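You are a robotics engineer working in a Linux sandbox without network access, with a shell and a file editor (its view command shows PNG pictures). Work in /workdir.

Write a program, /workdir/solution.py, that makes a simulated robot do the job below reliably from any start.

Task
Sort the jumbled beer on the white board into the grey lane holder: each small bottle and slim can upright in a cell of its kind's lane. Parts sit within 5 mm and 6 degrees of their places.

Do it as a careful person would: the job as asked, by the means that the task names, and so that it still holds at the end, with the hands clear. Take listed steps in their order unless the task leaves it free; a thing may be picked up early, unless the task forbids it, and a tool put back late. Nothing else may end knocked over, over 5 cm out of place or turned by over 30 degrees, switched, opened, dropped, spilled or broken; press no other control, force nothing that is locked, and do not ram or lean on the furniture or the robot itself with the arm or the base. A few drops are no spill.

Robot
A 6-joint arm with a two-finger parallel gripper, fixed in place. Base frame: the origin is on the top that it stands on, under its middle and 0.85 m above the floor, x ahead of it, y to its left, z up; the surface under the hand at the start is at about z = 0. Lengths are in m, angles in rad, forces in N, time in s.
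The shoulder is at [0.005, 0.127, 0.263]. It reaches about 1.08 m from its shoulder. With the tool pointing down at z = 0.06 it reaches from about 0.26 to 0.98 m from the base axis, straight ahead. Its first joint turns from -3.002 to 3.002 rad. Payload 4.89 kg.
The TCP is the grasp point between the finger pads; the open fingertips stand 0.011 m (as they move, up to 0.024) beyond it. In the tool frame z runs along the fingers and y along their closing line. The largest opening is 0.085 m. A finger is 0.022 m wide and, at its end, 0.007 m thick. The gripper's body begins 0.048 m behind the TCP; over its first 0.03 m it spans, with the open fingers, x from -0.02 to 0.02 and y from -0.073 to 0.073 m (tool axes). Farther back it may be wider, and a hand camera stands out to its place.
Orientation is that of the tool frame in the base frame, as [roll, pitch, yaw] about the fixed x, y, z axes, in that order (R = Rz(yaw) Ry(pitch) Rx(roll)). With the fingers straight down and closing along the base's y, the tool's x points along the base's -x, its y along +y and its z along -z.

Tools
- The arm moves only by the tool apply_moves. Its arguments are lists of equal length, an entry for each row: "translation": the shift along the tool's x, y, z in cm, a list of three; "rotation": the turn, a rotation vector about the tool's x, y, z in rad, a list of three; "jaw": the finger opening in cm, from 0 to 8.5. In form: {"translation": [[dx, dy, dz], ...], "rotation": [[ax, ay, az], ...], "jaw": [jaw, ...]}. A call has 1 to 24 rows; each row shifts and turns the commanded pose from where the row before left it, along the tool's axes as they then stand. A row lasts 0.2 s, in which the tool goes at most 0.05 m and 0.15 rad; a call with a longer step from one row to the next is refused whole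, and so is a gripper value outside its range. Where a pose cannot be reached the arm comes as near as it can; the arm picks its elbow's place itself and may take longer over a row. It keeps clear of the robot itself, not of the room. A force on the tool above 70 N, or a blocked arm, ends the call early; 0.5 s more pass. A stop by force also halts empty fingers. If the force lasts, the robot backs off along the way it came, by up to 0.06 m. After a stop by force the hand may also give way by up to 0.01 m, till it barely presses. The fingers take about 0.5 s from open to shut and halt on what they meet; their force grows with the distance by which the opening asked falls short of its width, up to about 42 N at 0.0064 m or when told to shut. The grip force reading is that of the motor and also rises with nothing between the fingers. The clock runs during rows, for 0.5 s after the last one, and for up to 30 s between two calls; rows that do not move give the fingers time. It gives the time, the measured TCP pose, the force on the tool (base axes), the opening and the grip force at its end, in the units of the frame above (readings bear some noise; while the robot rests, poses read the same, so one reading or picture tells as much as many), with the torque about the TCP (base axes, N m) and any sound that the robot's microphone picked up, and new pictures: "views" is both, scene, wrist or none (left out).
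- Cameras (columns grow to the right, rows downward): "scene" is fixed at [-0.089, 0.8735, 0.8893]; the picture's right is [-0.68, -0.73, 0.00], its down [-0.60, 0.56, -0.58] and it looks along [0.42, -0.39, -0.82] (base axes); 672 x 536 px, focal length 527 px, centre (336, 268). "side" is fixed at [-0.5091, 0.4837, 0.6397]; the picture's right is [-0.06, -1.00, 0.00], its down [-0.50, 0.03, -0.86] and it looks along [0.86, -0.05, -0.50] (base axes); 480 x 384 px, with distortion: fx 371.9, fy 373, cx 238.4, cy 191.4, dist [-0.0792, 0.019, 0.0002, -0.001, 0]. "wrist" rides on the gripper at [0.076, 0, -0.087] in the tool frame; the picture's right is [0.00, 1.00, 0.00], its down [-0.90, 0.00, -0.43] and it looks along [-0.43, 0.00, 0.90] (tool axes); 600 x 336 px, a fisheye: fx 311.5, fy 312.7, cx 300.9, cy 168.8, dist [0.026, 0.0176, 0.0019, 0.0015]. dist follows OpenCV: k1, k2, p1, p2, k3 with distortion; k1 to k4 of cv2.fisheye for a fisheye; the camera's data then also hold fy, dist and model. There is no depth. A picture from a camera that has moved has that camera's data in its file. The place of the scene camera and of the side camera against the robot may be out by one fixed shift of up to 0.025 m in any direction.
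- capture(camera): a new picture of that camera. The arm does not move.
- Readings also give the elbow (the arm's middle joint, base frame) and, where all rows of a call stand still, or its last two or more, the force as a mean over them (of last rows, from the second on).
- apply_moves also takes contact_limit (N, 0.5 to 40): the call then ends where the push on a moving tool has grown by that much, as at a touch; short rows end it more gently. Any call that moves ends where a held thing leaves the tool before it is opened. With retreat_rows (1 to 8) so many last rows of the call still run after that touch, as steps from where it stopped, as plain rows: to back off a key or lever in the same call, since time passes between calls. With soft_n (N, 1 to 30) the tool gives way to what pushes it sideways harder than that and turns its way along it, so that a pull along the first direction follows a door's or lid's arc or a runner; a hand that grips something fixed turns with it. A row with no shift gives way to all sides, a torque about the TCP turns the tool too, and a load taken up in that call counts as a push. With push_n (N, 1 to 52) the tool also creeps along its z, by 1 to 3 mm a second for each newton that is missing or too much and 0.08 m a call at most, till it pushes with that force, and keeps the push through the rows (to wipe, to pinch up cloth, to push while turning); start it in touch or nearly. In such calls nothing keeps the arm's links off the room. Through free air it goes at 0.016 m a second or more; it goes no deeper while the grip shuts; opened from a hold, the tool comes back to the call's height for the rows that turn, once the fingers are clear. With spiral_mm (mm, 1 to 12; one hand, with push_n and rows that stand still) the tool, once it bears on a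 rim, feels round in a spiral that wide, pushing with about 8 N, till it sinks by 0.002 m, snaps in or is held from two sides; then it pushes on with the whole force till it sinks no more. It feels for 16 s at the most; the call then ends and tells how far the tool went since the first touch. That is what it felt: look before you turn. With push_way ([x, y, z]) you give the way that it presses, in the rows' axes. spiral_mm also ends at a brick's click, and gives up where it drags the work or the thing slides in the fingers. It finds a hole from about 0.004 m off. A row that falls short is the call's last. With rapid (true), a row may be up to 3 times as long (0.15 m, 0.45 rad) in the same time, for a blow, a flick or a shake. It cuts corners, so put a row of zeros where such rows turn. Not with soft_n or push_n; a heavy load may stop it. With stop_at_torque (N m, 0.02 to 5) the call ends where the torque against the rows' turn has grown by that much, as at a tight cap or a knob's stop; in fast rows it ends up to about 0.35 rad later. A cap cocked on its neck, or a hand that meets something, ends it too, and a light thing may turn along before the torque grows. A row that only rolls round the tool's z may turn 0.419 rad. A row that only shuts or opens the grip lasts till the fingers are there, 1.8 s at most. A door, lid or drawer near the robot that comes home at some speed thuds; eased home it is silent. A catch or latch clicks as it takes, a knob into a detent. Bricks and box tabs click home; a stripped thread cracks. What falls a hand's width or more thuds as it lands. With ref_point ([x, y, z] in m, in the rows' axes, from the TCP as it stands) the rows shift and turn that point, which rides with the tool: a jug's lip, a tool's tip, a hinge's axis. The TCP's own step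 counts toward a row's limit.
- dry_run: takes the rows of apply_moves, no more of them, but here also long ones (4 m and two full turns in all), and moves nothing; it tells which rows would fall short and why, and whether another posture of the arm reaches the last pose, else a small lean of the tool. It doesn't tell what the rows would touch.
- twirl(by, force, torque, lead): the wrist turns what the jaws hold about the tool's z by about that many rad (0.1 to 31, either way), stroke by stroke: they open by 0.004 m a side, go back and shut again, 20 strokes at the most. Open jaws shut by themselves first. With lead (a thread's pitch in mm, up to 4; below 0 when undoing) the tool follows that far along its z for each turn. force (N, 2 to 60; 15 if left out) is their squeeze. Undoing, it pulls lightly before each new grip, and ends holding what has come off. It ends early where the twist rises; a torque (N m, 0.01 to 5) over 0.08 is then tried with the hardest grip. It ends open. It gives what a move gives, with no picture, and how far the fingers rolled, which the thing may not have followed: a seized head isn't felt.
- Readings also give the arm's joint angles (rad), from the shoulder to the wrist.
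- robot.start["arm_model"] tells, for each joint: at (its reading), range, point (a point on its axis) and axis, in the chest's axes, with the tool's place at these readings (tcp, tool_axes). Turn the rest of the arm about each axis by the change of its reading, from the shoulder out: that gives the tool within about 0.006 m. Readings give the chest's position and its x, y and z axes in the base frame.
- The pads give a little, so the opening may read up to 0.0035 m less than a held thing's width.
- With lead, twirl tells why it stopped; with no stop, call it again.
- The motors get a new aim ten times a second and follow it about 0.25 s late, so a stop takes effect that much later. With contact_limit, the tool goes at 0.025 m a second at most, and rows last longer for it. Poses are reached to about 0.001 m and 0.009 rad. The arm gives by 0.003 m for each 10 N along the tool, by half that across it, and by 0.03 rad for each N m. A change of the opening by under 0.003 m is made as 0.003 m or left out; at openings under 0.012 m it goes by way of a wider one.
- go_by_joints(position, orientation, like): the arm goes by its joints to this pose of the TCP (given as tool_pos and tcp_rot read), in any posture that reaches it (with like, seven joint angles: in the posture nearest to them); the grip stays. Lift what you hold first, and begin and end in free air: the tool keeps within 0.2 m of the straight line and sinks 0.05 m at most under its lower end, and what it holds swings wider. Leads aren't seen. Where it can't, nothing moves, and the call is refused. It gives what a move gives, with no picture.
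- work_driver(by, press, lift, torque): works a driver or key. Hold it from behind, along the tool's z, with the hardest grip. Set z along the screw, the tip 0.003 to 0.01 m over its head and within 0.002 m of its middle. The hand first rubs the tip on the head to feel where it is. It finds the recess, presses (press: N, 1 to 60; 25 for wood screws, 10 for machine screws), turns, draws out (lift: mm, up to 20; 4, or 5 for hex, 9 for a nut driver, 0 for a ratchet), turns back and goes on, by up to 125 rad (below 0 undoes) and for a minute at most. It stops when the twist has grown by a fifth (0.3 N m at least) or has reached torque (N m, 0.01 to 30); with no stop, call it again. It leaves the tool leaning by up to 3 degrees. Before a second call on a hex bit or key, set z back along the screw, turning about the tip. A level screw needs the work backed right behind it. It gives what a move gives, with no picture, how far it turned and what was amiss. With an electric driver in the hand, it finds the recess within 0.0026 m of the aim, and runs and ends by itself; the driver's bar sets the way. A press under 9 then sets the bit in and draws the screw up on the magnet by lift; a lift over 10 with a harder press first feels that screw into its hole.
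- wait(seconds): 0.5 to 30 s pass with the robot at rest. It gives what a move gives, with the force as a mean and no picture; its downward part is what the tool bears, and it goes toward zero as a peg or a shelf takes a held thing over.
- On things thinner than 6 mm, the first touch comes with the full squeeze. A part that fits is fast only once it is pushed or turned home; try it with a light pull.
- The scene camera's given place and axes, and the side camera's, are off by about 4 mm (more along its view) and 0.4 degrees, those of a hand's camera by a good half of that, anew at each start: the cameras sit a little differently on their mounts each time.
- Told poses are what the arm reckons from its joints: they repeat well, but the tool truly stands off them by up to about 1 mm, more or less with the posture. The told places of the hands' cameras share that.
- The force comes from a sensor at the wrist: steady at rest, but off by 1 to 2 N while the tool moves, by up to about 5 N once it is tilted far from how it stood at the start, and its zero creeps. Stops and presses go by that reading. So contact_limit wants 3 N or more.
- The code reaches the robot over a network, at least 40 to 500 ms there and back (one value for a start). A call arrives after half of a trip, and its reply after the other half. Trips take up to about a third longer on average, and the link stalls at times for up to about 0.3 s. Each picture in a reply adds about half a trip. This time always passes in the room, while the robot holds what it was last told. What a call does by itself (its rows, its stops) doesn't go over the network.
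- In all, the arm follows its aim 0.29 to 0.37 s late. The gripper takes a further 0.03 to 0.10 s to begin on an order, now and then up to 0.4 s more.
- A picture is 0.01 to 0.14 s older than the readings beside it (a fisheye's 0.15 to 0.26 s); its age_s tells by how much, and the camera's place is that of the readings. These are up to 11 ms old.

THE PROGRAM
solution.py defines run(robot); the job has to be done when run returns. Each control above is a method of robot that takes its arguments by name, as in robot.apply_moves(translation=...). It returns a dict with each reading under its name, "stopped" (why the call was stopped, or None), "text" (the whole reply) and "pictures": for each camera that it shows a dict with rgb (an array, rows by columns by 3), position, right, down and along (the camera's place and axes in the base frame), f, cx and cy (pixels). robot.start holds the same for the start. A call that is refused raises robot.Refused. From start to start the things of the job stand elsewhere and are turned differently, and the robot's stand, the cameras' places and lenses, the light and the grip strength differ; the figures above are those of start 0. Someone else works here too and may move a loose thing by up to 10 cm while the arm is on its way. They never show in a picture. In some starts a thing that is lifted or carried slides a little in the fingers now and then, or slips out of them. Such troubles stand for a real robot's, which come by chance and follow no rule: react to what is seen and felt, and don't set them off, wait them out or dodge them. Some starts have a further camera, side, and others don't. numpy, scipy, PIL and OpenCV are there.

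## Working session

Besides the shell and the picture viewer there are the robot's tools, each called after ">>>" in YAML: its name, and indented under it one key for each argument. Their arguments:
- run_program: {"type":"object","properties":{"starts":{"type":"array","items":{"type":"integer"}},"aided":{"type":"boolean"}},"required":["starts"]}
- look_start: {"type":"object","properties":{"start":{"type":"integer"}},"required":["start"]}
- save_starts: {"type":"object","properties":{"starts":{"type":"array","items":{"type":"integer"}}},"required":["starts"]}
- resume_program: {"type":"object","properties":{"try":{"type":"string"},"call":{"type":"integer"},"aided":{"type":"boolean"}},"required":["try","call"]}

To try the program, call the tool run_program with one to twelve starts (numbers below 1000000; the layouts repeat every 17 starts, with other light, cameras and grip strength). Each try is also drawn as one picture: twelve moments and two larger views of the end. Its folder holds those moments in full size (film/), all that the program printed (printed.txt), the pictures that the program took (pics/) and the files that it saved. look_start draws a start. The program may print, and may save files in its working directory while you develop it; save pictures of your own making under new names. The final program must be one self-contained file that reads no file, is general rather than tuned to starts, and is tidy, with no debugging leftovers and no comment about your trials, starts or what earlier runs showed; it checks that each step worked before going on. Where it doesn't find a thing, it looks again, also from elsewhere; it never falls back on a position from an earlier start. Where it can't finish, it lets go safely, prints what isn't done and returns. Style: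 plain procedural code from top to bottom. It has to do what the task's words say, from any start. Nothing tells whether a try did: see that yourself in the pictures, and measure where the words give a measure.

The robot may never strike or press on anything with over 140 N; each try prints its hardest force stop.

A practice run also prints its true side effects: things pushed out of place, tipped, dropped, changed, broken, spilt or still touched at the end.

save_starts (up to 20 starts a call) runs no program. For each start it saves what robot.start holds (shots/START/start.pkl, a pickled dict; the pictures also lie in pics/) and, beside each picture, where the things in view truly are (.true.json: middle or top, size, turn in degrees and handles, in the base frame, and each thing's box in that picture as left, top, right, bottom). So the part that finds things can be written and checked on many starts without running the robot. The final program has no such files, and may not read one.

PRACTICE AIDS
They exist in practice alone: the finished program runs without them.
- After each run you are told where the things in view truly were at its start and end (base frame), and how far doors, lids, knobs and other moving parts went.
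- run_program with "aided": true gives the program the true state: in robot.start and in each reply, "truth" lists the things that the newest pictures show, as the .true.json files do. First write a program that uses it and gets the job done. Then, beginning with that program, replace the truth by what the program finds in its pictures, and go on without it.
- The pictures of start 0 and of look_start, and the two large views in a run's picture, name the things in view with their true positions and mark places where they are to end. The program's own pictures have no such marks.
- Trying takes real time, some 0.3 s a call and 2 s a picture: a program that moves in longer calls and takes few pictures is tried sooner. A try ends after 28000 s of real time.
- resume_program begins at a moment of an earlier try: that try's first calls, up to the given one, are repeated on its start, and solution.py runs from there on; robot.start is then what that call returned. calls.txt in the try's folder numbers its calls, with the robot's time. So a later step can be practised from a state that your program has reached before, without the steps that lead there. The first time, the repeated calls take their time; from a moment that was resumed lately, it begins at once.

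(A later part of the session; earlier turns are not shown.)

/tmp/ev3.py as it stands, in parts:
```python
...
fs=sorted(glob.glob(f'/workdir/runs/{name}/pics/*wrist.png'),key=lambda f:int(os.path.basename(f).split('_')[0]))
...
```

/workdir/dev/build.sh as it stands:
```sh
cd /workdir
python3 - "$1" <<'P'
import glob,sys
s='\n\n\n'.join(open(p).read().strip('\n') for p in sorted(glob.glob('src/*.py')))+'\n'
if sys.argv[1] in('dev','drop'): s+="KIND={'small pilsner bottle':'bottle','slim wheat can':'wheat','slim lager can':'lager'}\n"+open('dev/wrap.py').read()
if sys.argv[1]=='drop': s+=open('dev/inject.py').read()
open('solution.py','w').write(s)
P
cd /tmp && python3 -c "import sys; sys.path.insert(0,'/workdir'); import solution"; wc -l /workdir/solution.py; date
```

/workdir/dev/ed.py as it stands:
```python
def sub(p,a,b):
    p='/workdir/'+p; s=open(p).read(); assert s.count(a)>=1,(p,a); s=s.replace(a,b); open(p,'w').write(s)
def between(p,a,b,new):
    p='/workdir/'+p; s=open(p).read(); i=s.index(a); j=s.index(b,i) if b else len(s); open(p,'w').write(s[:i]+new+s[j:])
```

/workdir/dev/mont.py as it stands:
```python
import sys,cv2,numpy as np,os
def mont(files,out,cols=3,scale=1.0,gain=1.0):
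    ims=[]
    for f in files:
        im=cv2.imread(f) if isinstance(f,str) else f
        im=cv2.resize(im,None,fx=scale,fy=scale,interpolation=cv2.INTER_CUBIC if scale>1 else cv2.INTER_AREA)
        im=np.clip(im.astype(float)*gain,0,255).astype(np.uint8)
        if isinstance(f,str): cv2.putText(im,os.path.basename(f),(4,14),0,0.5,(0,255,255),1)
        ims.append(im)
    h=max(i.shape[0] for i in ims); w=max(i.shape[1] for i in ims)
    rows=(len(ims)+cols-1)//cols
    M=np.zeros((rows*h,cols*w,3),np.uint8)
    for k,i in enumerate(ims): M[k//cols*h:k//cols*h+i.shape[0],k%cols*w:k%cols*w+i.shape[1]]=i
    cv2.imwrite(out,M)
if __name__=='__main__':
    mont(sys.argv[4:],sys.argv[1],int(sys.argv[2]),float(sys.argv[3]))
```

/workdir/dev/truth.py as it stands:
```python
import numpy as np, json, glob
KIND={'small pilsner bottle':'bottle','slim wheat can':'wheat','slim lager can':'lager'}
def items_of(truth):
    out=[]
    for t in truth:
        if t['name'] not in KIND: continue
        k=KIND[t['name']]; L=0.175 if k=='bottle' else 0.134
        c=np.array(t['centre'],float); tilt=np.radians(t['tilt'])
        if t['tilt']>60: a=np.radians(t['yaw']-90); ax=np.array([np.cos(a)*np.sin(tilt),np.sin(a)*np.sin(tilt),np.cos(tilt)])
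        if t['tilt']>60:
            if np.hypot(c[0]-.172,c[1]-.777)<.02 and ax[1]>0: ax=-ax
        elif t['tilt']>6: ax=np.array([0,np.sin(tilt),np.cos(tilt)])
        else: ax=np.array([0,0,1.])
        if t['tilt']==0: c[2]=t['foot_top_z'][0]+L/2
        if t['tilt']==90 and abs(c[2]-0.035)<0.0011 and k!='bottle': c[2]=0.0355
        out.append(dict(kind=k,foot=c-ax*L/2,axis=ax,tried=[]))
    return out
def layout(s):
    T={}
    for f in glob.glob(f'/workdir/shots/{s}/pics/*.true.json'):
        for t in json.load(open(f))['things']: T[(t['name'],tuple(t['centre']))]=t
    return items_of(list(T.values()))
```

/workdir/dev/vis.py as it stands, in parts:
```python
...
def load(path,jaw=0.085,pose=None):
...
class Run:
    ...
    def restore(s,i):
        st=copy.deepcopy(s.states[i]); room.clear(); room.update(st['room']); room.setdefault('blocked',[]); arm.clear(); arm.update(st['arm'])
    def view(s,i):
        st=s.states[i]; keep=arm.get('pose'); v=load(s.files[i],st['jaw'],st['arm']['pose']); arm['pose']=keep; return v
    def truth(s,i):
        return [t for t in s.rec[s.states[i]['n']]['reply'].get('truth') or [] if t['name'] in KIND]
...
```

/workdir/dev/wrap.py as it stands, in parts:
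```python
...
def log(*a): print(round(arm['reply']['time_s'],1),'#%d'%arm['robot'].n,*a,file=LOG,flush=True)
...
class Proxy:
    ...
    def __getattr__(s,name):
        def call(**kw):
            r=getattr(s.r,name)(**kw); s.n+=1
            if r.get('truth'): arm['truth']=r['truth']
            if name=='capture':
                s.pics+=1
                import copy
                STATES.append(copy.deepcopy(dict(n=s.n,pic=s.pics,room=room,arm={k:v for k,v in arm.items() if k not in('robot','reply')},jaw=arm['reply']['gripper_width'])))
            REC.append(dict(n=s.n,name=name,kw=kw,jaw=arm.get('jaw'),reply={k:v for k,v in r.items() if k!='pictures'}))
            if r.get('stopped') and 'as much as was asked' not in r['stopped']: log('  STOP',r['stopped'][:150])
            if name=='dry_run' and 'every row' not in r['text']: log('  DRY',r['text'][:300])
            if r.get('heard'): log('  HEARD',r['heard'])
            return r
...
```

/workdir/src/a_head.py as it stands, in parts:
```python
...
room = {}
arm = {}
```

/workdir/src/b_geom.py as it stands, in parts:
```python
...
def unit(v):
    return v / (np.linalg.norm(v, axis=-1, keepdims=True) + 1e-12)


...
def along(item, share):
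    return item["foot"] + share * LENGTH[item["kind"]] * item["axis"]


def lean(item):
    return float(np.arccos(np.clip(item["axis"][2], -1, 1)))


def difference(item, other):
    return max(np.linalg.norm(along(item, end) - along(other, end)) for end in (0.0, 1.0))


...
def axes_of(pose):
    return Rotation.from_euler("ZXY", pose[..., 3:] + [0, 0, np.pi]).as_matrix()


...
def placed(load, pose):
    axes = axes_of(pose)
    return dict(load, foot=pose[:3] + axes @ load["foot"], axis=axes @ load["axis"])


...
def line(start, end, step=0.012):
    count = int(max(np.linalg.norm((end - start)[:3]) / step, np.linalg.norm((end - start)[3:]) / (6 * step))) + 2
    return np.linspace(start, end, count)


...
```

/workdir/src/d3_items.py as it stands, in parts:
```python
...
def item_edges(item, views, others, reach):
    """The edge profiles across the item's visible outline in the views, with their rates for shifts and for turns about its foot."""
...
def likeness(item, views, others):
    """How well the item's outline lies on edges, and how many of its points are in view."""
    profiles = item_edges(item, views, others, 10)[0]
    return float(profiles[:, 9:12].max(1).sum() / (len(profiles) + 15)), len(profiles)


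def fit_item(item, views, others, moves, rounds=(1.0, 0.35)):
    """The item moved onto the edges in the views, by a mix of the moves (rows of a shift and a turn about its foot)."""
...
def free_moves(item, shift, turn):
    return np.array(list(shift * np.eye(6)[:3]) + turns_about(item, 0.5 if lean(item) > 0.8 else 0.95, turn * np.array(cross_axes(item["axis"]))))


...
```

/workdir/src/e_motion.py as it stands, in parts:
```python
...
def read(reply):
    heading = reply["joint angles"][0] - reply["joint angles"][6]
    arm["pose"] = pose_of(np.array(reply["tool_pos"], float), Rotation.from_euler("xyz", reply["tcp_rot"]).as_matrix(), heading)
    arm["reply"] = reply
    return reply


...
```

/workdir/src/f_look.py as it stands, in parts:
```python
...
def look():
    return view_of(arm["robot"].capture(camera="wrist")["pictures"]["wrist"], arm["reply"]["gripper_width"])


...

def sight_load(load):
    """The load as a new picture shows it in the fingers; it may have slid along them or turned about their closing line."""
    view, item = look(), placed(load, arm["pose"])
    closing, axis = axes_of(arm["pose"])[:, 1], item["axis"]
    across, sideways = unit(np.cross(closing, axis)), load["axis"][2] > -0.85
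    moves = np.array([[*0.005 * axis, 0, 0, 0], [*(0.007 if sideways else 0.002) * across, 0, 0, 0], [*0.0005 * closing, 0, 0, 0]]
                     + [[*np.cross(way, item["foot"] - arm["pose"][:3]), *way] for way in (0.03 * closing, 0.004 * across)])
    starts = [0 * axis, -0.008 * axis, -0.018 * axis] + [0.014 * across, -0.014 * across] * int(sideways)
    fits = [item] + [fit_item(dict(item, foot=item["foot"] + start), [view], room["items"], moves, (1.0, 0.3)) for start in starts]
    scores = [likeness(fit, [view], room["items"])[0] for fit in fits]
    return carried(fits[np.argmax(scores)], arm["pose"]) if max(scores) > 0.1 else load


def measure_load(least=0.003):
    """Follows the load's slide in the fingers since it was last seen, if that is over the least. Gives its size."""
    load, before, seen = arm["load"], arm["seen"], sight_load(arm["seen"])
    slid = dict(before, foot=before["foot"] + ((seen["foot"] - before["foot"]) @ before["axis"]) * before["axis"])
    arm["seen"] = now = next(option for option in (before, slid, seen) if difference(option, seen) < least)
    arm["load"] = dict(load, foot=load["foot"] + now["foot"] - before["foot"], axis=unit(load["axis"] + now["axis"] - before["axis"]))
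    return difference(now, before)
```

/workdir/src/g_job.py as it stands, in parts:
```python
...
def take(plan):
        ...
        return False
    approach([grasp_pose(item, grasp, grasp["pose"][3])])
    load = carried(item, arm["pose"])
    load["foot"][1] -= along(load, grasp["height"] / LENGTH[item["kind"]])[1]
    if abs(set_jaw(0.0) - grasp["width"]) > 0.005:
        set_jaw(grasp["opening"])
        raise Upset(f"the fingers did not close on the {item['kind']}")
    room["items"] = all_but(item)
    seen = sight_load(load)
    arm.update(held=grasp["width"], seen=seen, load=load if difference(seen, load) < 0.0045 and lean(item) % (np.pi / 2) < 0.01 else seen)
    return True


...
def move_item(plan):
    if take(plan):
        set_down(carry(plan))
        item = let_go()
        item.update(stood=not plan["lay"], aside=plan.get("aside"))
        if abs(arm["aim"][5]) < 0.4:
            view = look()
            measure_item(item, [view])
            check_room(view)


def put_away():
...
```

```bash
cd /workdir && cat > dev/slides.py <<'P'
# for each picture of a held load: the fit against the previous sighting, and the true change
exec(open('/workdir/dev/vis.py').read())
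exec(open('/workdir/src/f_look.py').read())
out=[]
for name in sys.argv[2:]:
    R=Run(name); prev=None
    for i,st in enumerate(R.states):
        if not st['arm']['held']: prev=None; continue
        R.restore(i); v=R.view(i); look=lambda:v; before=arm['seen']
        def true_at(k):
            pose=R.states[k]['arm']['pose']; T=R.truth(k)
            if not T: return None
            c=along(placed(before,pose),.5); t=min(T,key=lambda t:np.linalg.norm(t['centre']-c))
            return (np.array(t['centre'])-pose[:3])@axes_of(pose) if np.linalg.norm(t['centre']-c)<.04 else None
        if prev is None: prev=i-1
        # the picture at which the present sighting was made
        if i-1>prev and difference(R.states[i-1]['arm']['seen'],before)>1e-6: prev=i-1
        a,b=true_at(prev),true_at(i)
        if a is None or b is None: continue
        item=placed(before,arm['pose']); s0=likeness(item,[v],room['items'])[0]
        near=fit_item(item,[v],room['items'],free_moves(item,.0004,.003),(1.0,)); sn=likeness(near,[v],room['items'])[0]
        new=sight_load(before); s1=likeness(placed(new,arm['pose']),[v],room['items'])[0]
        out.append(dict(run=name,i=i,n=st['n'],kind=before['kind'],side=before['axis'][2]>-.85,s0=s0,sn=sn,s1=s1,diff=difference(new,before),est=along(new,.5)-along(before,.5),true=b-a,turn=np.linalg.norm(new['axis']-before['axis'])))
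pickle.dump(out,open(sys.argv[1],'wb'))
P
A=$(ls runs | grep -E '^01[123]_' | awk 'NR%2'); B=$(ls runs | grep -E '^01[123]_' | awk 'NR%2==0')
(OMP_NUM_THREADS=1 python3 dev/slides.py /tmp/s1.pkl $A 2>&1 | tail -3 & OMP_NUM_THREADS=1 python3 dev/slides.py /tmp/s2.pkl $B 2>&1 | tail -3; wait)
python3 - <<'P'
import pickle,numpy as np
np.set_printoptions(precision=1,suppress=True)
D=pickle.load(open('/tmp/s1.pkl','rb'))+pickle.load(open('/tmp/s2.pkl','rb')); print(len(D))
for d in sorted([d for d in D if d['diff']>.003 or np.linalg.norm(d['true'])>.0032],key=lambda d:d['s1']/max(d['s0'],.01)):
    print(d['run'][-4:],d['n'],d['kind'][0],'S' if d['side'] else 'T','%.3f %.3f %.3f r%.2f'%(d['s0'],d['sn'],d['s1'],d['s1']/max(d['s0'],.01)),'d%.1f'%(d['diff']*1e3),d['est']*1e3,d['true']*1e3)
P
```

```text
1109
rt51 279 b S -0.030 -0.005 -0.030 r-3.03 d0.0 [0. 0. 0.] [2.4 1.1 3.5]
rt51 244 b S -0.029 -0.022 -0.029 r-2.89 d0.0 [0. 0. 0.] [3.  0.6 4.4]
rt51 257 b S -0.028 -0.024 -0.028 r-2.83 d0.0 [0. 0. 0.] [2.6 0.8 3. ]
rt40 636 w T -0.027 -0.027 -0.027 r-2.74 d0.0 [0. 0. 0.] [-27.9  -0.8 -11.3]
rt51 262 b S -0.025 -0.022 -0.025 r-2.53 d0.0 [0. 0. 0.] [2.5 0.7 2.9]
rt51 254 b S -0.024 -0.017 -0.024 r-2.39 d0.0 [0. 0. 0.] [2.4 1.  3.2]
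rt51 269 b S -0.022 -0.013 -0.022 r-2.19 d0.0 [0. 0. 0.] [2.7 0.9 3.3]
rt51 249 b S -0.022 -0.015 -0.022 r-2.17 d0.0 [0. 0. 0.] [2.6 1.4 3.5]
rt51 247 b S -0.021 -0.022 -0.021 r-2.14 d0.0 [0. 0. 0.] [2.4 0.9 3.7]
rt51 274 b S -0.021 -0.023 -0.021 r-2.12 d0.0 [0. 0. 0.] [2.2 0.8 3.7]
rt51 264 b S -0.021 -0.019 -0.021 r-2.06 d0.0 [0. 0. 0.] [2.7 0.7 3. ]
rt51 259 b S -0.020 -0.006 -0.020 r-2.04 d0.0 [0. 0. 0.] [2.7 1.3 3.9]
rt51 277 b S -0.020 -0.020 -0.020 r-1.97 d0.0 [0. 0. 0.] [1.7 0.7 3.2]
rt51 282 b S -0.020 -0.022 -0.020 r-1.97 d0.0 [0. 0. 0.] [2.  0.8 3.7]
rt51 252 b S -0.019 -0.020 -0.019 r-1.89 d0.0 [0. 0. 0.] [2.6 0.7 3.6]
rt58 777 l T -0.019 -0.018 -0.019 r-1.86 d0.0 [0. 0. 0.] [11.4  2.1 25.2]
rt58 767 l T -0.017 -0.016 -0.017 r-1.74 d0.0 [0. 0. 0.] [12.6  2.2 25.1]
rt51 272 b S -0.017 -0.016 -0.017 r-1.68 d0.0 [0. 0. 0.] [2.8 0.8 3.7]
rt58 657 l T -0.017 -0.015 -0.017 r-1.66 d0.0 [0. 0. 0.] [15.4  3.9 24.6]
rt58 780 l T -0.016 -0.016 -0.016 r-1.64 d0.0 [0. 0. 0.] [11.1  1.9 24.5]
rt51 241 b S -0.016 -0.008 -0.016 r-1.64 d0.0 [0. 0. 0.] [2.9 0.5 2.8]
rt58 772 l T -0.016 -0.013 -0.016 r-1.62 d0.0 [0. 0. 0.] [12.5  2.4 24.5]
rt51 284 b S -0.016 -0.019 -0.016 r-1.59 d0.0 [0. 0. 0.] [2.2 1.3 3.4]
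rt51 289 b S -0.016 -0.012 -0.016 r-1.57 d0.0 [0. 0. 0.] [2.2 1.2 2.9]
rt51 295 b S -0.016 -0.011 -0.016 r-1.56 d0.0 [0. 0. 0.] [1.8 1.2 3.2]
rt40 633 w T -0.015 -0.018 -0.015 r-1.53 d0.0 [0. 0. 0.] [-24.8  -1.7  -9.2]
rt58 782 l T -0.015 -0.015 -0.015 r-1.51 d0.0 [0. 0. 0.] [11.5  1.9 24.8]
rt58 775 l T -0.015 -0.015 -0.015 r-1.49 d0.0 [0. 0. 0.] [11.4  2.3 24.5]
rt51 267 b S -0.014 -0.015 -0.014 r-1.44 d0.0 [0. 0. 0.] [2.6 0.5 3.2]
rt51 292 b S -0.014 -0.013 -0.014 r-1.43 d0.0 [0. 0. 0.] [2.  1.2 3.3]
rt58 679 l T -0.014 -0.014 -0.014 r-1.42 d0.0 [0. 0. 0.] [14.9  3.3 24.8]
rt58 765 l T -0.014 -0.012 -0.014 r-1.36 d0.0 [0. 0. 0.] [12.3  2.  24.5]
rt58 785 l T -0.013 -0.013 -0.013 r-1.34 d0.0 [0. 0. 0.] [11.4  2.6 24.7]
rt58 762 l T -0.013 -0.013 -0.013 r-1.30 d0.0 [0. 0. 0.] [12.3  2.4 24.9]
rt51 294 b S -0.013 -0.010 -0.013 r-1.30 d0.0 [0. 0. 0.] [1.8 1.2 3.2]
rt58 747 l T -0.011 -0.011 -0.011 r-1.09 d0.0 [0. 0. 0.] [12.5  2.5 24.2]
rt58 674 l T -0.011 -0.011 -0.011 r-1.07 d0.0 [0. 0. 0.] [14.9  3.5 24.6]
rt58 728 l T -0.011 -0.010 -0.011 r-1.07 d0.0 [0. 0. 0.] [14.1  2.8 24.6]
rt51 296 b S -0.011 -0.005 -0.011 r-1.07 d0.0 [0. 0. 0.] [1.8 1.2 3.2]
rt58 662 l T -0.011 -0.010 -0.011 r-1.06 d0.0 [0. 0. 0.] [15.2  3.5 24.5]
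rt58 733 l T -0.010 -0.010 -0.010 r-1.03 d0.0 [0. 0. 0.] [13.1  2.9 24.8]
rt58 713 l T -0.010 -0.010 -0.010 r-0.97 d0.0 [0. 0. 0.] [14.2  3.  24.8]
rt58 770 l T -0.009 -0.009 -0.009 r-0.92 d0.0 [0. 0. 0.] [12.2  2.4 24.4]
rt58 642 l T -0.009 -0.009 -0.009 r-0.91 d0.0 [0. 0. 0.] [16.6  4.2 24.8]
rt58 654 l T -0.009 -0.009 -0.009 r-0.90 d0.0 [0. 0. 0.] [15.4  4.3 24.7]
rt58 672 l T -0.009 -0.008 -0.009 r-0.90 d0.0 [0. 0. 0.] [15.3  3.4 24.8]
rt58 737 l T -0.009 -0.008 -0.009 r-0.86 d0.0 [0. 0. 0.] [12.9  2.9 24.8]
rt58 752 l T -0.009 -0.008 -0.009 r-0.85 d0.0 [0. 0. 0.] [13.   2.2 25. ]
rt51 287 b S -0.009 -0.010 -0.009 r-0.85 d0.0 [0. 0. 0.] [1.6 0.9 2.8]
rt58 667 l T -0.008 -0.009 -0.008 r-0.84 d0.0 [0. 0. 0.] [15.5  3.4 24.8]
rt58 757 l T -0.008 -0.007 -0.008 r-0.83 d0.0 [0. 0. 0.] [12.3  2.2 24.2]
rt40 640 w T -0.008 -0.002 -0.008 r-0.81 d0.0 [0. 0. 0.] [-27.2  -0.6 -11.5]
rt58 681 l T -0.008 -0.007 -0.008 r-0.80 d0.0 [0. 0. 0.] [14.9  3.4 24.8]
rt58 718 l T -0.008 -0.009 -0.008 r-0.80 d0.0 [0. 0. 0.] [13.7  2.6 24. ]
rt58 760 l T -0.008 -0.008 -0.008 r-0.79 d0.0 [0. 0. 0.] [11.9  2.4 24.2]
rt40 638 w T -0.008 -0.009 -0.008 r-0.75 d0.0 [0. 0. 0.] [-27.4  -0.7 -11.6]
rt58 677 l T -0.007 -0.008 -0.007 r-0.74 d0.0 [0. 0. 0.] [14.8  3.6 25. ]
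rt58 632 l T -0.007 -0.005 -0.007 r-0.73 d0.0 [0. 0. 0.] [17.   5.  24.2]
rt58 637 l T -0.007 -0.004 -0.007 r-0.72 d0.0 [0. 0. 0.] [16.5  4.  24.5]
rt58 745 l T -0.007 -0.007 -0.007 r-0.71 d0.0 [0. 0. 0.] [12.8  2.5 24.2]
rt58 639 l T -0.007 -0.005 -0.007 r-0.69 d0.0 [0. 0. 0.] [16.7  4.3 24.1]
rt58 664 l T -0.007 -0.006 -0.007 r-0.68 d0.0 [0. 0. 0.] [15.1  3.8 24.8]
rt58 669 l T -0.007 -0.008 -0.007 r-0.68 d0.0 [0. 0. 0.] [15.5  3.1 24.6]
rt58 740 l T -0.007 -0.006 -0.007 r-0.68 d0.0 [0. 0. 0.] [12.4  2.7 24.2]
rt58 706 l T -0.007 0.004 -0.007 r-0.66 d0.0 [0. 0. 0.] [14.1  2.8 24. ]
rt58 723 l T -0.006 -0.006 -0.006 r-0.64 d0.0 [0. 0. 0.] [13.3  3.  25. ]
rt58 659 l T -0.006 -0.007 -0.006 r-0.60 d0.0 [0. 0. 0.] [15.6  3.9 24.5]
rt58 742 l T -0.006 -0.004 -0.006 r-0.57 d0.0 [0. 0. 0.] [13.5  2.3 25. ]
rt58 644 l T -0.005 -0.003 -0.005 r-0.54 d0.0 [0. 0. 0.] [16.7  4.2 24.3]
rt58 698 l T -0.005 -0.005 -0.005 r-0.51 d0.0 [0. 0. 0.] [14.8  3.5 24.8]
rt58 755 l T -0.005 -0.004 -0.005 r-0.51 d0.0 [0. 0. 0.] [12.4  2.4 24.2]
rt58 647 l T -0.004 -0.002 -0.004 r-0.43 d0.0 [0. 0. 0.] [16.   3.6 24.6]
rt58 750 l T -0.004 -0.003 -0.004 r-0.39 d0.0 [0. 0. 0.] [12.9  2.2 24.3]
rt58 691 l T -0.003 -0.003 -0.003 r-0.30 d0.0 [0. 0. 0.] [15.   3.  24.7]
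rt58 703 l T -0.003 -0.002 -0.003 r-0.28 d0.0 [0. 0. 0.] [14.7  2.7 24.6]
rt58 731 l T -0.003 -0.002 -0.003 r-0.27 d0.0 [0. 0. 0.] [13.4  3.1 23.8]
rt58 711 l T -0.003 -0.003 -0.003 r-0.26 d0.0 [0. 0. 0.] [14.2  2.9 24.9]
rt58 735 l T -0.003 -0.005 -0.003 r-0.26 d0.0 [0. 0. 0.] [13.5  2.2 24.2]
rt58 696 l T -0.003 -0.002 -0.003 r-0.25 d0.0 [0. 0. 0.] [14.   2.7 24.8]
rt58 634 l T -0.002 -0.003 -0.002 r-0.22 d0.0 [0. 0. 0.] [17.3  5.2 24.1]
rt58 688 l T -0.001 -0.000 -0.001 r-0.14 d0.0 [0. 0. 0.] [14.3  3.3 24.5]
rt58 652 l T -0.001 -0.001 -0.001 r-0.11 d0.0 [0. 0. 0.] [15.2  4.3 24.7]
rt58 693 l T -0.001 -0.001 -0.001 r-0.07 d0.0 [0. 0. 0.] [15.4  3.4 24.7]
rt58 716 l T 0.000 0.003 0.000 r0.01 d0.0 [0. 0. 0.] [13.6  2.4 24.9]
rt58 649 l T 0.001 -0.001 0.001 r0.06 d0.0 [0. 0. 0.] [16.1  3.4 24.7]
rt58 625 l T 0.001 0.002 0.001 r0.08 d0.0 [0. 0. 0.] [22.1  5.9 22.4]
rt58 708 l T 0.002 0.003 0.002 r0.19 d0.0 [0. 0. 0.] [14.   2.5 24. ]
rt58 726 l T 0.002 0.003 0.002 r0.21 d0.0 [0. 0. 0.] [14.2  2.7 23.9]
rt58 721 l T 0.004 0.007 0.004 r0.38 d0.0 [0. 0. 0.] [13.6  2.1 24.1]
rt58 701 l T 0.004 0.003 0.004 r0.43 d0.0 [0. 0. 0.] [14.2  2.9 24.7]
rt58 629 l T 0.006 0.008 0.006 r0.64 d0.0 [0. 0. 0.] [18.1  4.2 24.9]
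rt58 683 l T 0.008 0.011 0.008 r0.82 d0.0 [0. 0. 0.] [15.   3.  24.7]
rt58 627 l T 0.010 0.010 0.010 r1.00 d0.0 [0. 0. 0.] [17.3  4.9 24. ]
rt58 686 l T 0.017 0.019 0.017 r1.00 d0.0 [0. 0. 0.] [14.5  3.8 24.9]
rt29 494 b S 0.078 0.079 0.078 r1.00 d0.0 [0. 0. 0.] [4.1 0.4 2.8]
rt29 497 b S 0.081 0.089 0.081 r1.00 d0.0 [0. 0. 0.] [3.8 0.9 2.1]
rt29 499 b S 0.090 0.086 0.090 r1.00 d0.0 [0. 0. 0.] [4.5 0.2 2.5]
rt29 502 b S 0.077 0.083 0.077 r1.00 d0.0 [0. 0. 0.] [3.7 0.4 2.1]
rt29 504 b S 0.088 0.093 0.088 r1.00 d0.0 [0. 0. 0.] [ 4.1 -0.   2.3]
rt29 507 b S 0.086 0.095 0.086 r1.00 d0.0 [0. 0. 0.] [3.9 0.6 2.1]
rt29 509 b S 0.088 0.104 0.088 r1.00 d0.0 [0. 0. 0.] [3.3 0.6 1.3]
rt29 512 b S 0.089 0.097 0.089 r1.00 d0.0 [0. 0. 0.] [ 3.1 -0.1  1.7]
rt29 527 b S 0.082 0.094 0.082 r1.00 d0.0 [0. 0. 0.] [3.  0.2 1.3]
rt43 423 b T 0.115 0.114 0.115 r1.00 d10.8 [-4.7  0.2  9.4] [-0.3 -0.5  0.3]
rt10 166 w S 0.136 0.138 0.138 r1.02 d3.8 [ 0.5  0.3 -2.6] [ 0.6 -0.3 -0.3]
rt10 417 w S 0.129 0.129 0.133 r1.03 d3.0 [ 0.7  0.1 -1. ] [ 0.2 -0.1 -0.6]
rt39 91 w S 0.170 0.174 0.176 r1.03 d4.3 [ 1.2  0.4 -1. ] [ 0.   0.2 -0.6]
rt59 111 l T 0.206 0.206 0.213 r1.03 d6.5 [-1.2 -0.1  5.8] [ 0.5 -0.2 -0.1]
rt40 337 l T 0.130 0.134 0.137 r1.05 d3.5 [ 2.2  0.4 -1.8] [ 0.2  0.3 -0.1]
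rt29 625 b S 0.114 0.114 0.120 r1.05 d3.2 [-1.1 -0.8 -1.3] [-1.4 -0.1 -1.1]
rt58 879 l T 0.160 0.161 0.169 r1.06 d3.4 [-1.7 -0.1  0.3] [ 0.4  0.2 -0.5]
rt53 509 b T 0.150 0.152 0.160 r1.07 d3.8 [ 0.5 -0.2 -3.1] [-0.1  0.1  0.4]
rt40 266 b T 0.151 0.150 0.162 r1.07 d3.1 [ 1.3 -0.  -0.1] [-0.6  0.  -0.3]
rt19 217 l T 0.200 0.200 0.214 r1.07 d3.1 [ 1.3  0.  -2.6] [-0.2  0.1 -0.3]
rt10 426 w S 0.143 0.144 0.153 r1.07 d4.1 [-0.4 -0.2  3.1] [-0.2  0.2 -0.6]
rt53 97 l S 0.121 0.129 0.130 r1.07 d4.3 [-0.5 -0.2 -3.9] [ 1.   0.7 -0.3]
rt32 178 b T 0.169 0.170 0.182 r1.08 d4.1 [ 2.  -0.1 -0.3] [ 0.3 -0.1  0.1]
rt29 263 w T 0.145 0.151 0.157 r1.08 d3.3 [ 1.1 -0.2 -3. ] [ 0.5 -0.1 -0.7]
rt32 174 b T 0.157 0.163 0.170 r1.08 d3.8 [-1.5 -0.  -0.6] [-0.  -0.1 -0.3]
rt19 53 l S 0.174 0.179 0.189 r1.09 d4.8 [ 0.7 -0.1 -1.3] [ 0.1 -0.1 -0.3]
rt29 364 w S 0.115 0.119 0.127 r1.10 d3.5 [0.1 0.1 2.5] [-0.3 -0.1 -0.4]
rt43 343 w S 0.115 0.118 0.127 r1.10 d6.4 [ 0.5  0.5 -4.9] [ 0.7  0.3 -0.9]
rt32 653 l T 0.185 0.209 0.206 r1.12 d3.2 [ 2.  -0.8 -1.8] [-0.7 -0.4 -0.6]
rt19 300 l T 0.142 0.154 0.159 r1.12 d7.6 [-1.3 -0.8  6.9] [ 0.  -0.3 -0.3]
rt31 500 b T 0.144 0.150 0.162 r1.12 d4.0 [-1.7  0.3 -0.6] [ 0.2 -0.2  0.3]
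rt33 498 b T 0.168 0.187 0.190 r1.13 d3.5 [ 1.7  1.  -0.5] [-1.   1.6  1.2]
rt29 583 b S 0.104 0.121 0.119 r1.14 d3.0 [1.1 0.7 1.5] [-0.6 -0.1 -1.4]
rt40 263 b T 0.140 0.136 0.161 r1.15 d4.0 [-1.4 -0.  -0.5] [ 0.7 -0.4  0.8]
rt39 130 l S 0.157 0.164 0.181 r1.15 d8.2 [-6.6  0.6  2.3] [-0.1 -0.2 -0.6]
rt18 216 l T 0.172 0.195 0.198 r1.15 d3.1 [ 1.2  0.8 -2.7] [ 0.9  0.1 -0.1]
rt31 356 w S 0.112 0.111 0.130 r1.16 d6.9 [5.2 0.  3.2] [-0.1  1.  -0.2]
rt33 536 l T 0.114 0.119 0.134 r1.17 d4.0 [-2.3  0.1  0.6] [-0.1  0.1  0.6]
rt51 603 l T 0.133 0.135 0.157 r1.18 d4.5 [-2.3 -0.2  3.7] [ 0.4 -0.1 -0.1]
rt33 116 l T 0.137 0.146 0.163 r1.18 d3.3 [-0.7 -0.4 -0.5] [-0.1 -0.3 -0.4]
rt31 522 l T 0.089 0.089 0.106 r1.20 d3.5 [-2.1  0.2  0.7] [ 0.2 -0.5  0.1]
rt53 94 l S 0.111 0.130 0.136 r1.23 d4.6 [-0.4 -0.8  3.9] [-0.5 -0.   0. ]
rt59 88 l S 0.144 0.158 0.177 r1.23 d9.7 [-7.8  0.4  5. ] [-0.  -0.1 -0. ]
rt10 292 w T 0.130 0.151 0.161 r1.24 d3.7 [-0.1 -0.5  3.7] [-0.1 -0.5  2.6]
rt21 179 l S 0.116 0.148 0.145 r1.25 d3.9 [1.  0.2 2.1] [ 0.5  0.9 -0.3]
rt32 306 w S 0.127 0.127 0.160 r1.26 d6.9 [-0.3  1.3  6.5] [-0.   0.9 -0.2]
rt31 136 l S 0.133 0.169 0.170 r1.28 d3.1 [-0.9 -0.1 -1.7] [-0.5  0.2  0.3]
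rt32 136 l S 0.130 0.139 0.166 r1.28 d5.1 [1.4 0.2 2.1] [ 0.8 -0.   2.2]
rt55 603 l T 0.137 0.179 0.177 r1.29 d8.5 [-0.7 -0.3  8.2] [ 0.6 -0.3  0.1]
rt33 327 l T 0.108 0.113 0.144 r1.33 d9.6 [-2.1 -0.   8.7] [ 0.  -0.3 -0.2]
rt19 343 w T 0.156 0.171 0.212 r1.36 d4.1 [ 0.6 -0.3  3.8] [-0.2  0.3  4.3]
rt51 581 w T 0.134 0.137 0.186 r1.38 d16.1 [-0.3 -0.2 16.1] [-0.7 -0.3 15.1]
rt51 54 l S 0.137 0.191 0.191 r1.40 d4.3 [ 0.  -0.9 -1.3] [ 0.3 -0.2 -0.2]
rt32 112 w T 0.171 0.220 0.239 r1.40 d3.9 [ 0.3 -0.2  3.8] [-0.1 -0.2  2.1]
rt53 70 l T 0.097 0.100 0.135 r1.40 d17.9 [-0.6 -0.1 17.9] [-0.2  0.2 17.1]
rt55 743 l T 0.173 0.227 0.253 r1.46 d6.2 [-0.7  0.2  6.1] [-0.9  0.3  5.5]
rt29 266 w T 0.104 0.133 0.152 r1.47 d3.6 [ 0.1 -0.4  3.6] [-0.5 -0.1  0.8]
rt51 607 l T 0.128 0.160 0.192 r1.49 d8.0 [ 1.1  0.5 -7.7] [ 0.2  0.1 -0.2]
rt32 390 w S 0.106 0.157 0.159 r1.50 d4.8 [ 2.  -0.5 -0.3] [0.1 0.2 0.3]
rt29 288 w S 0.086 0.081 0.130 r1.52 d5.7 [0.1 0.6 5.5] [1.2 0.4 1.4]
rt19 111 l T 0.099 0.107 0.155 r1.57 d16.9 [-0.9 -0.4 16.9] [ 0.4 -0.3 15.6]
rt51 610 l T 0.126 0.134 0.198 r1.57 d6.3 [0.6 0.4 6. ] [-0.2 -0.6  0.5]
rt10 250 l T 0.112 0.162 0.183 r1.64 d3.8 [0.9 0.1 3.7] [ 0.1 -0.1  5. ]
rt59 116 l T 0.111 0.148 0.184 r1.66 d6.4 [ 1.   0.5 -6.2] [ 0.1  0.1 -0.6]
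rt21 368 w S 0.063 0.069 0.110 r1.75 d3.6 [-2.1  0.4 -2. ] [-0.5  0.2 -0.7]
rt32 387 w S 0.063 0.070 0.111 r1.75 d5.1 [-1.7 -0.3 -4.8] [ 0.6  0.1 -0.3]
rt55 866 w T 0.112 0.134 0.198 r1.76 d6.8 [0.7 0.3 6.6] [0.3 0.4 6.7]
rt58 91 w S 0.099 0.103 0.174 r1.77 d10.5 [-6.  -0.1  8.5] [0.6 0.1 0. ]
rt10 72 l T 0.108 0.185 0.193 r1.79 d3.5 [-0.1 -0.   3.5] [0.2 0.8 4.3]
rt31 133 l S 0.091 0.162 0.167 r1.83 d4.4 [ 2.6  0.  -2.7] [-0.5 -0.5 -0.4]
rt40 459 w T 0.098 0.146 0.180 r1.83 d5.1 [ 0.2 -0.9  4.9] [-0.9  0.1  3.1]
rt51 735 w T 0.118 0.124 0.218 r1.85 d10.4 [ 0.1 -0.1 10.4] [ 0.6 -0.4 10.3]
rt53 178 b T 0.105 0.196 0.195 r1.85 d3.4 [ 0.5 -0.5  3.3] [ 0.3 -1.4  5.3]
rt30 90 l S 0.069 0.097 0.134 r1.93 d8.3 [0.6 0.5 5.8] [ 0.5 -0.5 -0.7]
rt30 405 w S 0.070 0.082 0.139 r1.98 d3.0 [-2.3  0.7 -1.7] [ 0.6  0.2 -0.7]
rt19 72 l T 0.094 0.183 0.192 r2.04 d3.7 [ 0.2 -0.5  3.6] [-0.3 -0.1  4.4]
rt31 89 w S 0.057 0.114 0.116 r2.05 d3.6 [ 0.5  1.2 -2.7] [ 0.7 -0.2 -0.5]
rt43 426 b T 0.088 0.090 0.180 r2.05 d14.5 [  6.3   0.1 -12.8] [ 0.2  1.8 -0.2]
rt46 136 l S 0.070 0.133 0.145 r2.06 d3.4 [ 2.8 -0.2 -0.5] [ 0.  -0.4  0.2]
rt33 493 b T 0.068 0.086 0.141 r2.07 d16.4 [-0.9 -0.6 16.2] [ 0.6 -1.2 16.2]
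rt58 95 w S 0.078 0.083 0.162 r2.08 d8.3 [ 7.8 -0.1 -1.6] [-0.6  0.4 -0.5]
rt53 538 l T 0.067 0.123 0.139 r2.08 d3.8 [-0.3 -0.4  3.7] [ 0.8 -0.8  2.9]
rt40 754 w S 0.086 0.185 0.182 r2.11 d3.5 [ 1.4 -0.4  1.9] [0.9 0.6 0.2]
rt58 52 l S 0.080 0.169 0.172 r2.15 d3.9 [-2.9 -0.2  0. ] [1.9 0.3 0.2]
rt53 54 l S 0.065 0.139 0.142 r2.17 d3.0 [-0.8 -1.7  0.9] [ 0.4  0.  -0.1]
rt19 442 w S 0.053 0.110 0.117 r2.19 d3.3 [-1.  -0.4  0.8] [ 0.5  0.6 -0.4]
rt40 476 b T 0.069 0.062 0.154 r2.23 d19.3 [ 0.7 -0.  19.3] [ 0.5 -0.5 19.6]
rt10 128 l S 0.066 0.146 0.149 r2.24 d3.1 [-1.9 -0.8  1.6] [ 0.1  0.2 -0.1]
rt18 53 l S 0.063 0.140 0.143 r2.25 d3.1 [-1.8 -0.8  1.1] [-0.3 -0.2 -0.4]
rt39 54 l S 0.072 0.178 0.177 r2.47 d3.1 [-2.3  0.6 -1.9] [-0.8  1.   0.2]
rt21 195 l T 0.071 0.182 0.183 r2.59 d3.4 [ 1.8 -0.5  2. ] [ 0.3 -0.1  2.3]
rt31 353 w S 0.054 0.136 0.141 r2.63 d5.6 [-1.6  0.7 -3.6] [-0.2 -0.9  0.6]
rt40 53 l S 0.050 0.144 0.134 r2.67 d5.6 [-4.6 -1.3  2.7] [-0.9 -0.4  0.3]
rt33 138 w S 0.046 0.111 0.122 r2.68 d3.6 [-1.7 -0.   2.8] [ 0.3 -0.2 -0.6]
rt32 303 w S 0.040 0.062 0.109 r2.72 d6.1 [-1.9 -0.2 -5.7] [ 0.2 -0.6  0.2]
rt39 135 l S 0.048 0.093 0.137 r2.83 d10.4 [ 1.9 -0.3  5.9] [ 1.  -0.4  1.3]
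rt18 282 w S 0.046 0.123 0.132 r2.84 d5.7 [-2.   0.4  4.5] [-0.2  0.6 -0.7]
rt59 288 w S 0.052 0.116 0.154 r2.97 d3.1 [ 0.9 -0.4 -1.3] [-0.5 -1.  -0.3]
rt40 145 w S 0.050 0.074 0.149 r3.01 d3.7 [ 3.2 -1.  -1.2] [-1.3  0.1 -0.5]
rt29 370 w S 0.045 0.124 0.137 r3.07 d5.8 [-0.9  1.1  5.1] [ 2.4 -0.2  6.2]
rt19 239 b T 0.053 0.160 0.171 r3.19 d4.3 [0.9 0.1 4.2] [1.4 0.3 4.3]
rt39 302 w S 0.043 0.146 0.148 r3.45 d4.2 [-1.9 -1.   2.6] [-1.7  0.1  1. ]
rt10 423 w S 0.040 0.137 0.145 r3.62 d3.5 [-1.4  0.3  1.3] [-0.8 -0.3  5.7]
rt59 93 l S 0.030 0.030 0.108 r3.64 d5.3 [ 3.3 -0.2  1. ] [-1.2 -0.1 -0.1]
rt33 97 l S 0.035 0.128 0.131 r3.69 d3.3 [-2.3  0.7 -0.6] [ 0.5  0.8 -0.7]
rt40 843 w S 0.027 0.037 0.106 r3.95 d3.4 [-2.8  0.1  1.2] [ 0.4 -0.6 -0.5]
rt33 350 w S 0.036 0.046 0.151 r4.20 d7.3 [-3.2 -1.4  2.9] [-0.2  0.6  0.6]
rt59 394 l S 0.029 0.064 0.125 r4.28 d4.8 [-0.6  0.1  4.2] [-0.3 -0.7 -0.3]
rt59 138 l S 0.034 0.114 0.145 r4.29 d7.5 [ 1.7 -0.6  4.1] [-0.1  0.2 -0.2]
rt55 94 w S 0.036 0.166 0.169 r4.66 d3.0 [-1.7 -0.4  1.6] [-0.7 -0.5 -0.4]
rt40 226 l S 0.023 0.085 0.145 r6.41 d8.3 [ 2.  -0.1  5.4] [ 0.3  0.4 -0.5]
rt59 675 b S 0.023 0.155 0.149 r6.53 d3.8 [2.2 0.6 0.6] [ 0.   0.4 -0.4]
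rt40 642 w T -0.017 -0.015 0.101 r10.15 d8.7 [5.4 1.4 5.9] [-27.4  -1.5 -11.2]
rt53 411 w S -0.004 0.038 0.137 r13.71 d7.4 [-5.7  0.4  3.9] [-2.6 -0.7  6. ]
rt55 540 w S -0.018 0.002 0.171 r17.07 d5.7 [ 2.9 -0.1  4.6] [ 3.8 -0.2  7. ]
rt30 222 l S 0.012 0.198 0.203 r17.52 d3.7 [1.1 0.3 2.5] [ 0.8  0.1 -0.4]
rt55 648 w S -0.013 0.038 0.183 r18.28 d19.3 [-11.7   0.9  12.9] [-11.2   0.5  13.8]
```

```bash
cd /workdir && cat > dev/slides2.py <<'P'
exec(open('/workdir/dev/vis.py').read())
D={(d['run'],d['i']):d for f in ('/tmp/s1.pkl','/tmp/s2.pkl') for d in pickle.load(open(f,'rb'))}
out=[]
for name in sys.argv[2:]:
    R=Run(name); prev=None
    for i,st in enumerate(R.states):
        if not st['arm']['held']: prev=None; continue
        R.restore(i); before=arm['seen']
        if prev is None: prev=i-1
        if i-1>prev and difference(R.states[i-1]['arm']['seen'],before)>1e-6: prev=i-1
        d=D.get((name,i))
        if not d or d['s1']<.05: continue
        v,w=R.view(i),R.view(prev); item=placed(before,arm['pose'])
        a,b=(item_edges(item,[dict(v,light=x['light'],grain=x['grain'])],[],14)[0] for x in (w,v))
        a,b=a-a.mean(1,keepdims=True),b-b.mean(1,keepdims=True)
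        d['ncc']=np.corrcoef(a.ravel(),b.ravel())[0,1]
        out.append(d)
pickle.dump(out,open(sys.argv[1],'wb'))
P
A=$(ls runs | grep -E '^01[123]_' | awk 'NR%2'); B=$(ls runs | grep -E '^01[123]_' | awk 'NR%2==0')
(OMP_NUM_THREADS=1 python3 dev/slides2.py /tmp/t1.pkl $A 2>&1 | tail -3 & OMP_NUM_THREADS=1 python3 dev/slides2.py /tmp/t2.pkl $B 2>&1 | tail -3; wait)
python3 - <<'P'
import pickle,numpy as np
np.set_printoptions(precision=2,suppress=True,linewidth=200)
D=pickle.load(open('/tmp/t1.pkl','rb'))+pickle.load(open('/tmp/t2.pkl','rb'))
for side in (False,True):
    E=[d for d in D if d['side']==side]; t=lambda d:np.linalg.norm(d['true'])*1e3
    print('side' if side else 'top',len(E),'still: quantiles 0,1,5,25,50',np.quantile([d['ncc'] for d in E if t(d)<1.6],[0,.01,.05,.25,.5]))
    print('  false fits',np.sort([d['ncc'] for d in E if t(d)<1.6 and d['diff']>.003]))
    print('  real',' '.join('%.0fmm:%.2f'%(t(d),d['ncc']) for d in sorted(E,key=t) if t(d)>2 and d['s1']>.1))
P
```

```text
top 664 still: quantiles 0,1,5,25,50 [0.41 0.51 0.58 0.65 0.74]
  false fits [0.49 0.54 0.55 0.56 0.57 0.58 0.59 0.6  0.62 0.62 0.62 0.63 0.64 0.67 0.68 0.7  0.7  0.7  0.75 0.75 0.78 0.79 0.8  0.8  0.84]
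  real 2mm:0.54 2mm:0.51 2mm:0.46 3mm:0.42 3mm:0.36 3mm:0.37 4mm:0.44 4mm:0.20 4mm:0.21 5mm:0.09 5mm:0.13 5mm:0.16 6mm:0.09 7mm:0.33 10mm:0.37 15mm:0.40 16mm:0.31 16mm:0.15 17mm:0.35 20mm:0.33 30mm:0.14
side 346 still: quantiles 0,1,5,25,50 [0.03 0.45 0.52 0.65 0.72]
  false fits [0.03 0.39 0.42 0.48 0.48 0.48 0.49 0.5  0.52 0.52 0.52 0.53 0.53 0.54 0.54 0.54 0.55 0.55 0.55 0.56 0.58 0.58 0.59 0.61 0.61 0.61 0.63 0.63 0.65 0.65 0.66 0.66 0.68 0.68 0.69 0.7  0.7  0.71 0.71
 0.72 0.73 0.75 0.75 0.76 0.76 0.77 0.79 0.79 0.8  0.83]
  real 2mm:0.52 2mm:0.64 2mm:0.50 2mm:0.50 2mm:0.72 2mm:0.35 2mm:0.77 2mm:0.40 2mm:0.51 2mm:0.82 3mm:0.51 3mm:0.46 3mm:0.48 3mm:0.51 3mm:0.49 3mm:0.44 6mm:0.45 7mm:0.08 7mm:0.17 8mm:-0.14 18mm:-0.09
```

```bash
cd /workdir && cat > /tmp/e3.py <<'P'
exec(open('/workdir/dev/ed.py').read())
sub('src/f_look.py','''def sight_load(load):
    """The load as a new picture shows it in the fingers; it may have slid along them or turned about their closing line."""
    view, item = look(), placed(load, arm["pose"])
''','''def sight_load(load, view):
    """The load as the view shows it in the fingers; it may have slid along them or turned about their closing line."""
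    item = placed(load, arm["pose"])
''')
between('src/f_look.py','def measure_load(',None,'''def has_stayed(load, view, earlier):
    """Whether the edges round the load's outline are much the same in the view as in an earlier one."""
    item = placed(load, arm["pose"])
    strips = [item_edges(item, [dict(view, light=shot["light"], grain=shot["grain"])], [], 14)[0] for shot in (earlier, view)]
    old, new = ((strip - strip.mean(1, keepdims=True)).ravel() for strip in strips)
    return old @ new > 0.48 * np.linalg.norm(old) * np.linalg.norm(new)


def measure_load(least=0.003):
    """Follows the load's slide in the fingers since it was last seen, if that is over the least. Gives its size."""
    load, before, view = arm["load"], arm["seen"], look()
    if has_stayed(before, view, arm["seen_in"]):
        return 0.0
    seen = sight_load(before, view)
    slid = dict(before, foot=before["foot"] + ((seen["foot"] - before["foot"]) @ before["axis"]) * before["axis"])
    now = next(option for option in (before, slid, seen) if difference(option, seen) < least)
    if now is not before:
        load = dict(load, foot=load["foot"] + now["foot"] - before["foot"], axis=unit(load["axis"] + now["axis"] - before["axis"]))
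        arm.update(load=load, seen=now, seen_in=view)
    return difference(now, before)
''')
sub('src/g_job.py','''    seen = sight_load(load)
    arm.update(held=grasp["width"], seen=seen, load=load if difference(seen, load) < 0.0045 and lean(item) % (np.pi / 2) < 0.01 else seen)
''','''    view = look()
    seen = sight_load(load, view)
    as_planned = difference(seen, load) < 0.0045 and lean(item) % (np.pi / 2) < 0.01
    arm.update(held=grasp["width"], load=load if as_planned else seen, seen=seen, seen_in=view)
''')
sub('dev/wrap.py',"if k not in('robot','reply')","if k not in('robot','reply','seen_in')")
P
python3 /tmp/e3.py; python3 - <<'P'
import re,glob,numpy as np
n=0; rows=[]
for f in sorted(glob.glob('/workdir/runs/01[123]_*/log.txt')):
    L=open(f).read().splitlines(); lean=None
    for k,l in enumerate(L):
        m=re.search(r'PLAN (\w+) .* lean (\S+)',l)
        if m: kind,lean=m.group(1),float(m.group(2))
        m=re.search(r'took bias \[(.*?)\] err \[(.*?)\] tilt (\S+)',l)
        if m and lean<.005:
            n+=1; b=np.array(m.group(1).split(),float)
            if not b.any(): rows.append(f"{f.split('/')[-2][-2:]} {kind[0]} after {m.group(2).split()} {m.group(3)} before {re.search(r'err \[(.*?)\]',L[k-1]).group(1).split() if 'err' in L[k-1] else ''}")
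print(n,len(rows)); print('\n'.join(rows).replace("'",""))
P
```

```text
349 25
19 l after [-1.1, -1.3, 0.3] 0/0 before [-1.1, -1.5, 0.]
19 b after [-1.9, -1.6, -0.2] 0/0 before [-1.5, -2., -0.5]
19 w after [-0.4, -1.6, 0.3] 0/0 before [-0.4, -1.6, 0.]
19 l after [-2., -0.5, 0.3] 0/0 before [-2., -0.9, 0.]
21 b after [-2.2, 0.5, -0.3] 1/0 before [-1.4, 0.1, -0.5]
21 w after [-1.1, 1., 0.1] 0/0 before [-1.2, 1.1, 0.]
25 b after [-0.6, 0.2, -0.1] 0/0 before [-0.7, 0.2, -0.5]
31 l after [0.1, -1.1, -5.6] 1/0 before [-0.9, 0.2, 0.]
32 l after [-0.9, -0.8, 0.2] 0/0 before [-0.7, -0.9, 0.]
32 w after [-0.4, -0.4, 0.4] 0/0 before [-0.6, -1.1, 0.]
32 b after [-0.3, -0.4, -0.3] 0/0 before [-0.8, -0.1, -0.5]
39 w after [0.5, -0.2, 0.4] 0/0 before [-0.4, -0.2, 0.]
39 b after [-0.7, 0., -0.3] 0/0 before [-0.7, 0.8, -0.5]
39 b after [-0.8, 1.4, -0.1] 0/0 before [-0.6, 1.4, -0.5]
43 b after [1.9, -0.3, -4.1] 1/0 before [1.8, 0.5, -0.5]
46 l after [-0.4, 1.8, -6.2] 1/0 before [0.6, 0.5, 0.]
52 w after [-0.5, -0.1, 0.3] 0/0 before [-1.1, -0.5, 0.]
52 b after [-0.6, 0.3, -0.] 0/0 before [-0.5, 0.2, -0.5]
52 l after [-1.2, -0.2, -7.2] 2/0 before [-1.4, -0.9, 0.]
55 w after [0.3, -0.6, 0.2] 0/0 before [0.6, -0.3, 0.]
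55 w after [-0.8, 0.5, 0.4] 0/0 before [-0.8, 0.3, 0.]
55 w after [-0.4, 0.1, 0.3] 0/0 before [-1.1, 0.3, 0.]
58 b after [0.2, -0., -0.4] 0/0 before [0.1, 0., -0.5]
58 l after [0.8, -1.4, 1.9] 0/0 before [-4.6, -2.2, 0.]
58 w after [0.5, -0.6, -6.5] 0/0 before [0.9, 0.6, 0.]
```

```bash
cd /workdir && cat > /tmp/e4.py <<'P'
exec(open('/workdir/dev/ed.py').read())
sub('src/f_look.py','''def sight_load(load, view):
    """The load as the view shows it in the fingers; it may have slid along them or turned about their closing line."""
''','''def sight_load(load, view, may_slide=True):
    """The load as the view shows it in the fingers; it may have turned about their closing line, and slid along itself."""
''')
sub('src/f_look.py','np.array([[*0.005 * axis, 0, 0, 0], [*(0.007 if sideways else 0.002) * across, 0, 0, 0], [*0.0005 * closing, 0, 0, 0]]',
 'np.array([[*way, 0, 0, 0] for way in (0.005 * may_slide * axis, (0.007 if sideways else 0.002) * across, 0.0005 * closing)]')
sub('src/f_look.py','starts = [0 * axis, -0.008 * axis, -0.018 * axis] + ','starts = [0 * axis] + [-0.008 * axis, -0.018 * axis] * int(may_slide) + ')
sub('src/g_job.py','seen = sight_load(load, view)\n','seen = sight_load(load, view, may_slide=lean(item) > 0.01)\n')
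P
python3 /tmp/e4.py; sed -n '/^def sight_load/,/^def has_stayed/p' src/f_look.py; cat > /tmp/ev4.py <<'P'
exec(open('/tmp/ev3.py').read().split('seen=L')[0])
ref=v; seen=sight_load(L,v,False); print('first',seen['foot'],'diff %.1f'%(1e3*difference(seen,L)))
for i in (53,54):
    v=load(fs[i],.053); print(i,'stayed',has_stayed(seen,v,ref))
P
python3 /tmp/ev4.py | tail -3; bash dev/build.sh dev
```

```text
def sight_load(load, view, may_slide=True):
    """The load as the view shows it in the fingers; it may have turned about their closing line, and slid along itself."""
    item = placed(load, arm["pose"])
    closing, axis = axes_of(arm["pose"])[:, 1], item["axis"]
    across, sideways = unit(np.cross(closing, axis)), load["axis"][2] > -0.85
    moves = np.array([[*way, 0, 0, 0] for way in (0.005 * may_slide * axis, (0.007 if sideways else 0.002) * across, 0.0005 * closing)]
                     + [[*np.cross(way, item["foot"] - arm["pose"][:3]), *way] for way in (0.03 * closing, 0.004 * across)])
    starts = [0 * axis] + [-0.008 * axis, -0.018 * axis] * int(may_slide) + [0.014 * across, -0.014 * across] * int(sideways)
    fits = [item] + [fit_item(dict(item, foot=item["foot"] + start), [view], room["items"], moves, (1.0, 0.3)) for start in starts]
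    scores = [likeness(fit, [view], room["items"])[0] for fit in fits]
    return carried(fits[np.argmax(scores)], arm["pose"]) if max(scores) > 0.1 else load


def has_stayed(load, view, earlier):
first [-0.0056 -0.0009  0.1235] diff 6.0
53 stayed True
54 stayed True
1582 /workdir/solution.py
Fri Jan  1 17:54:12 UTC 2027
```

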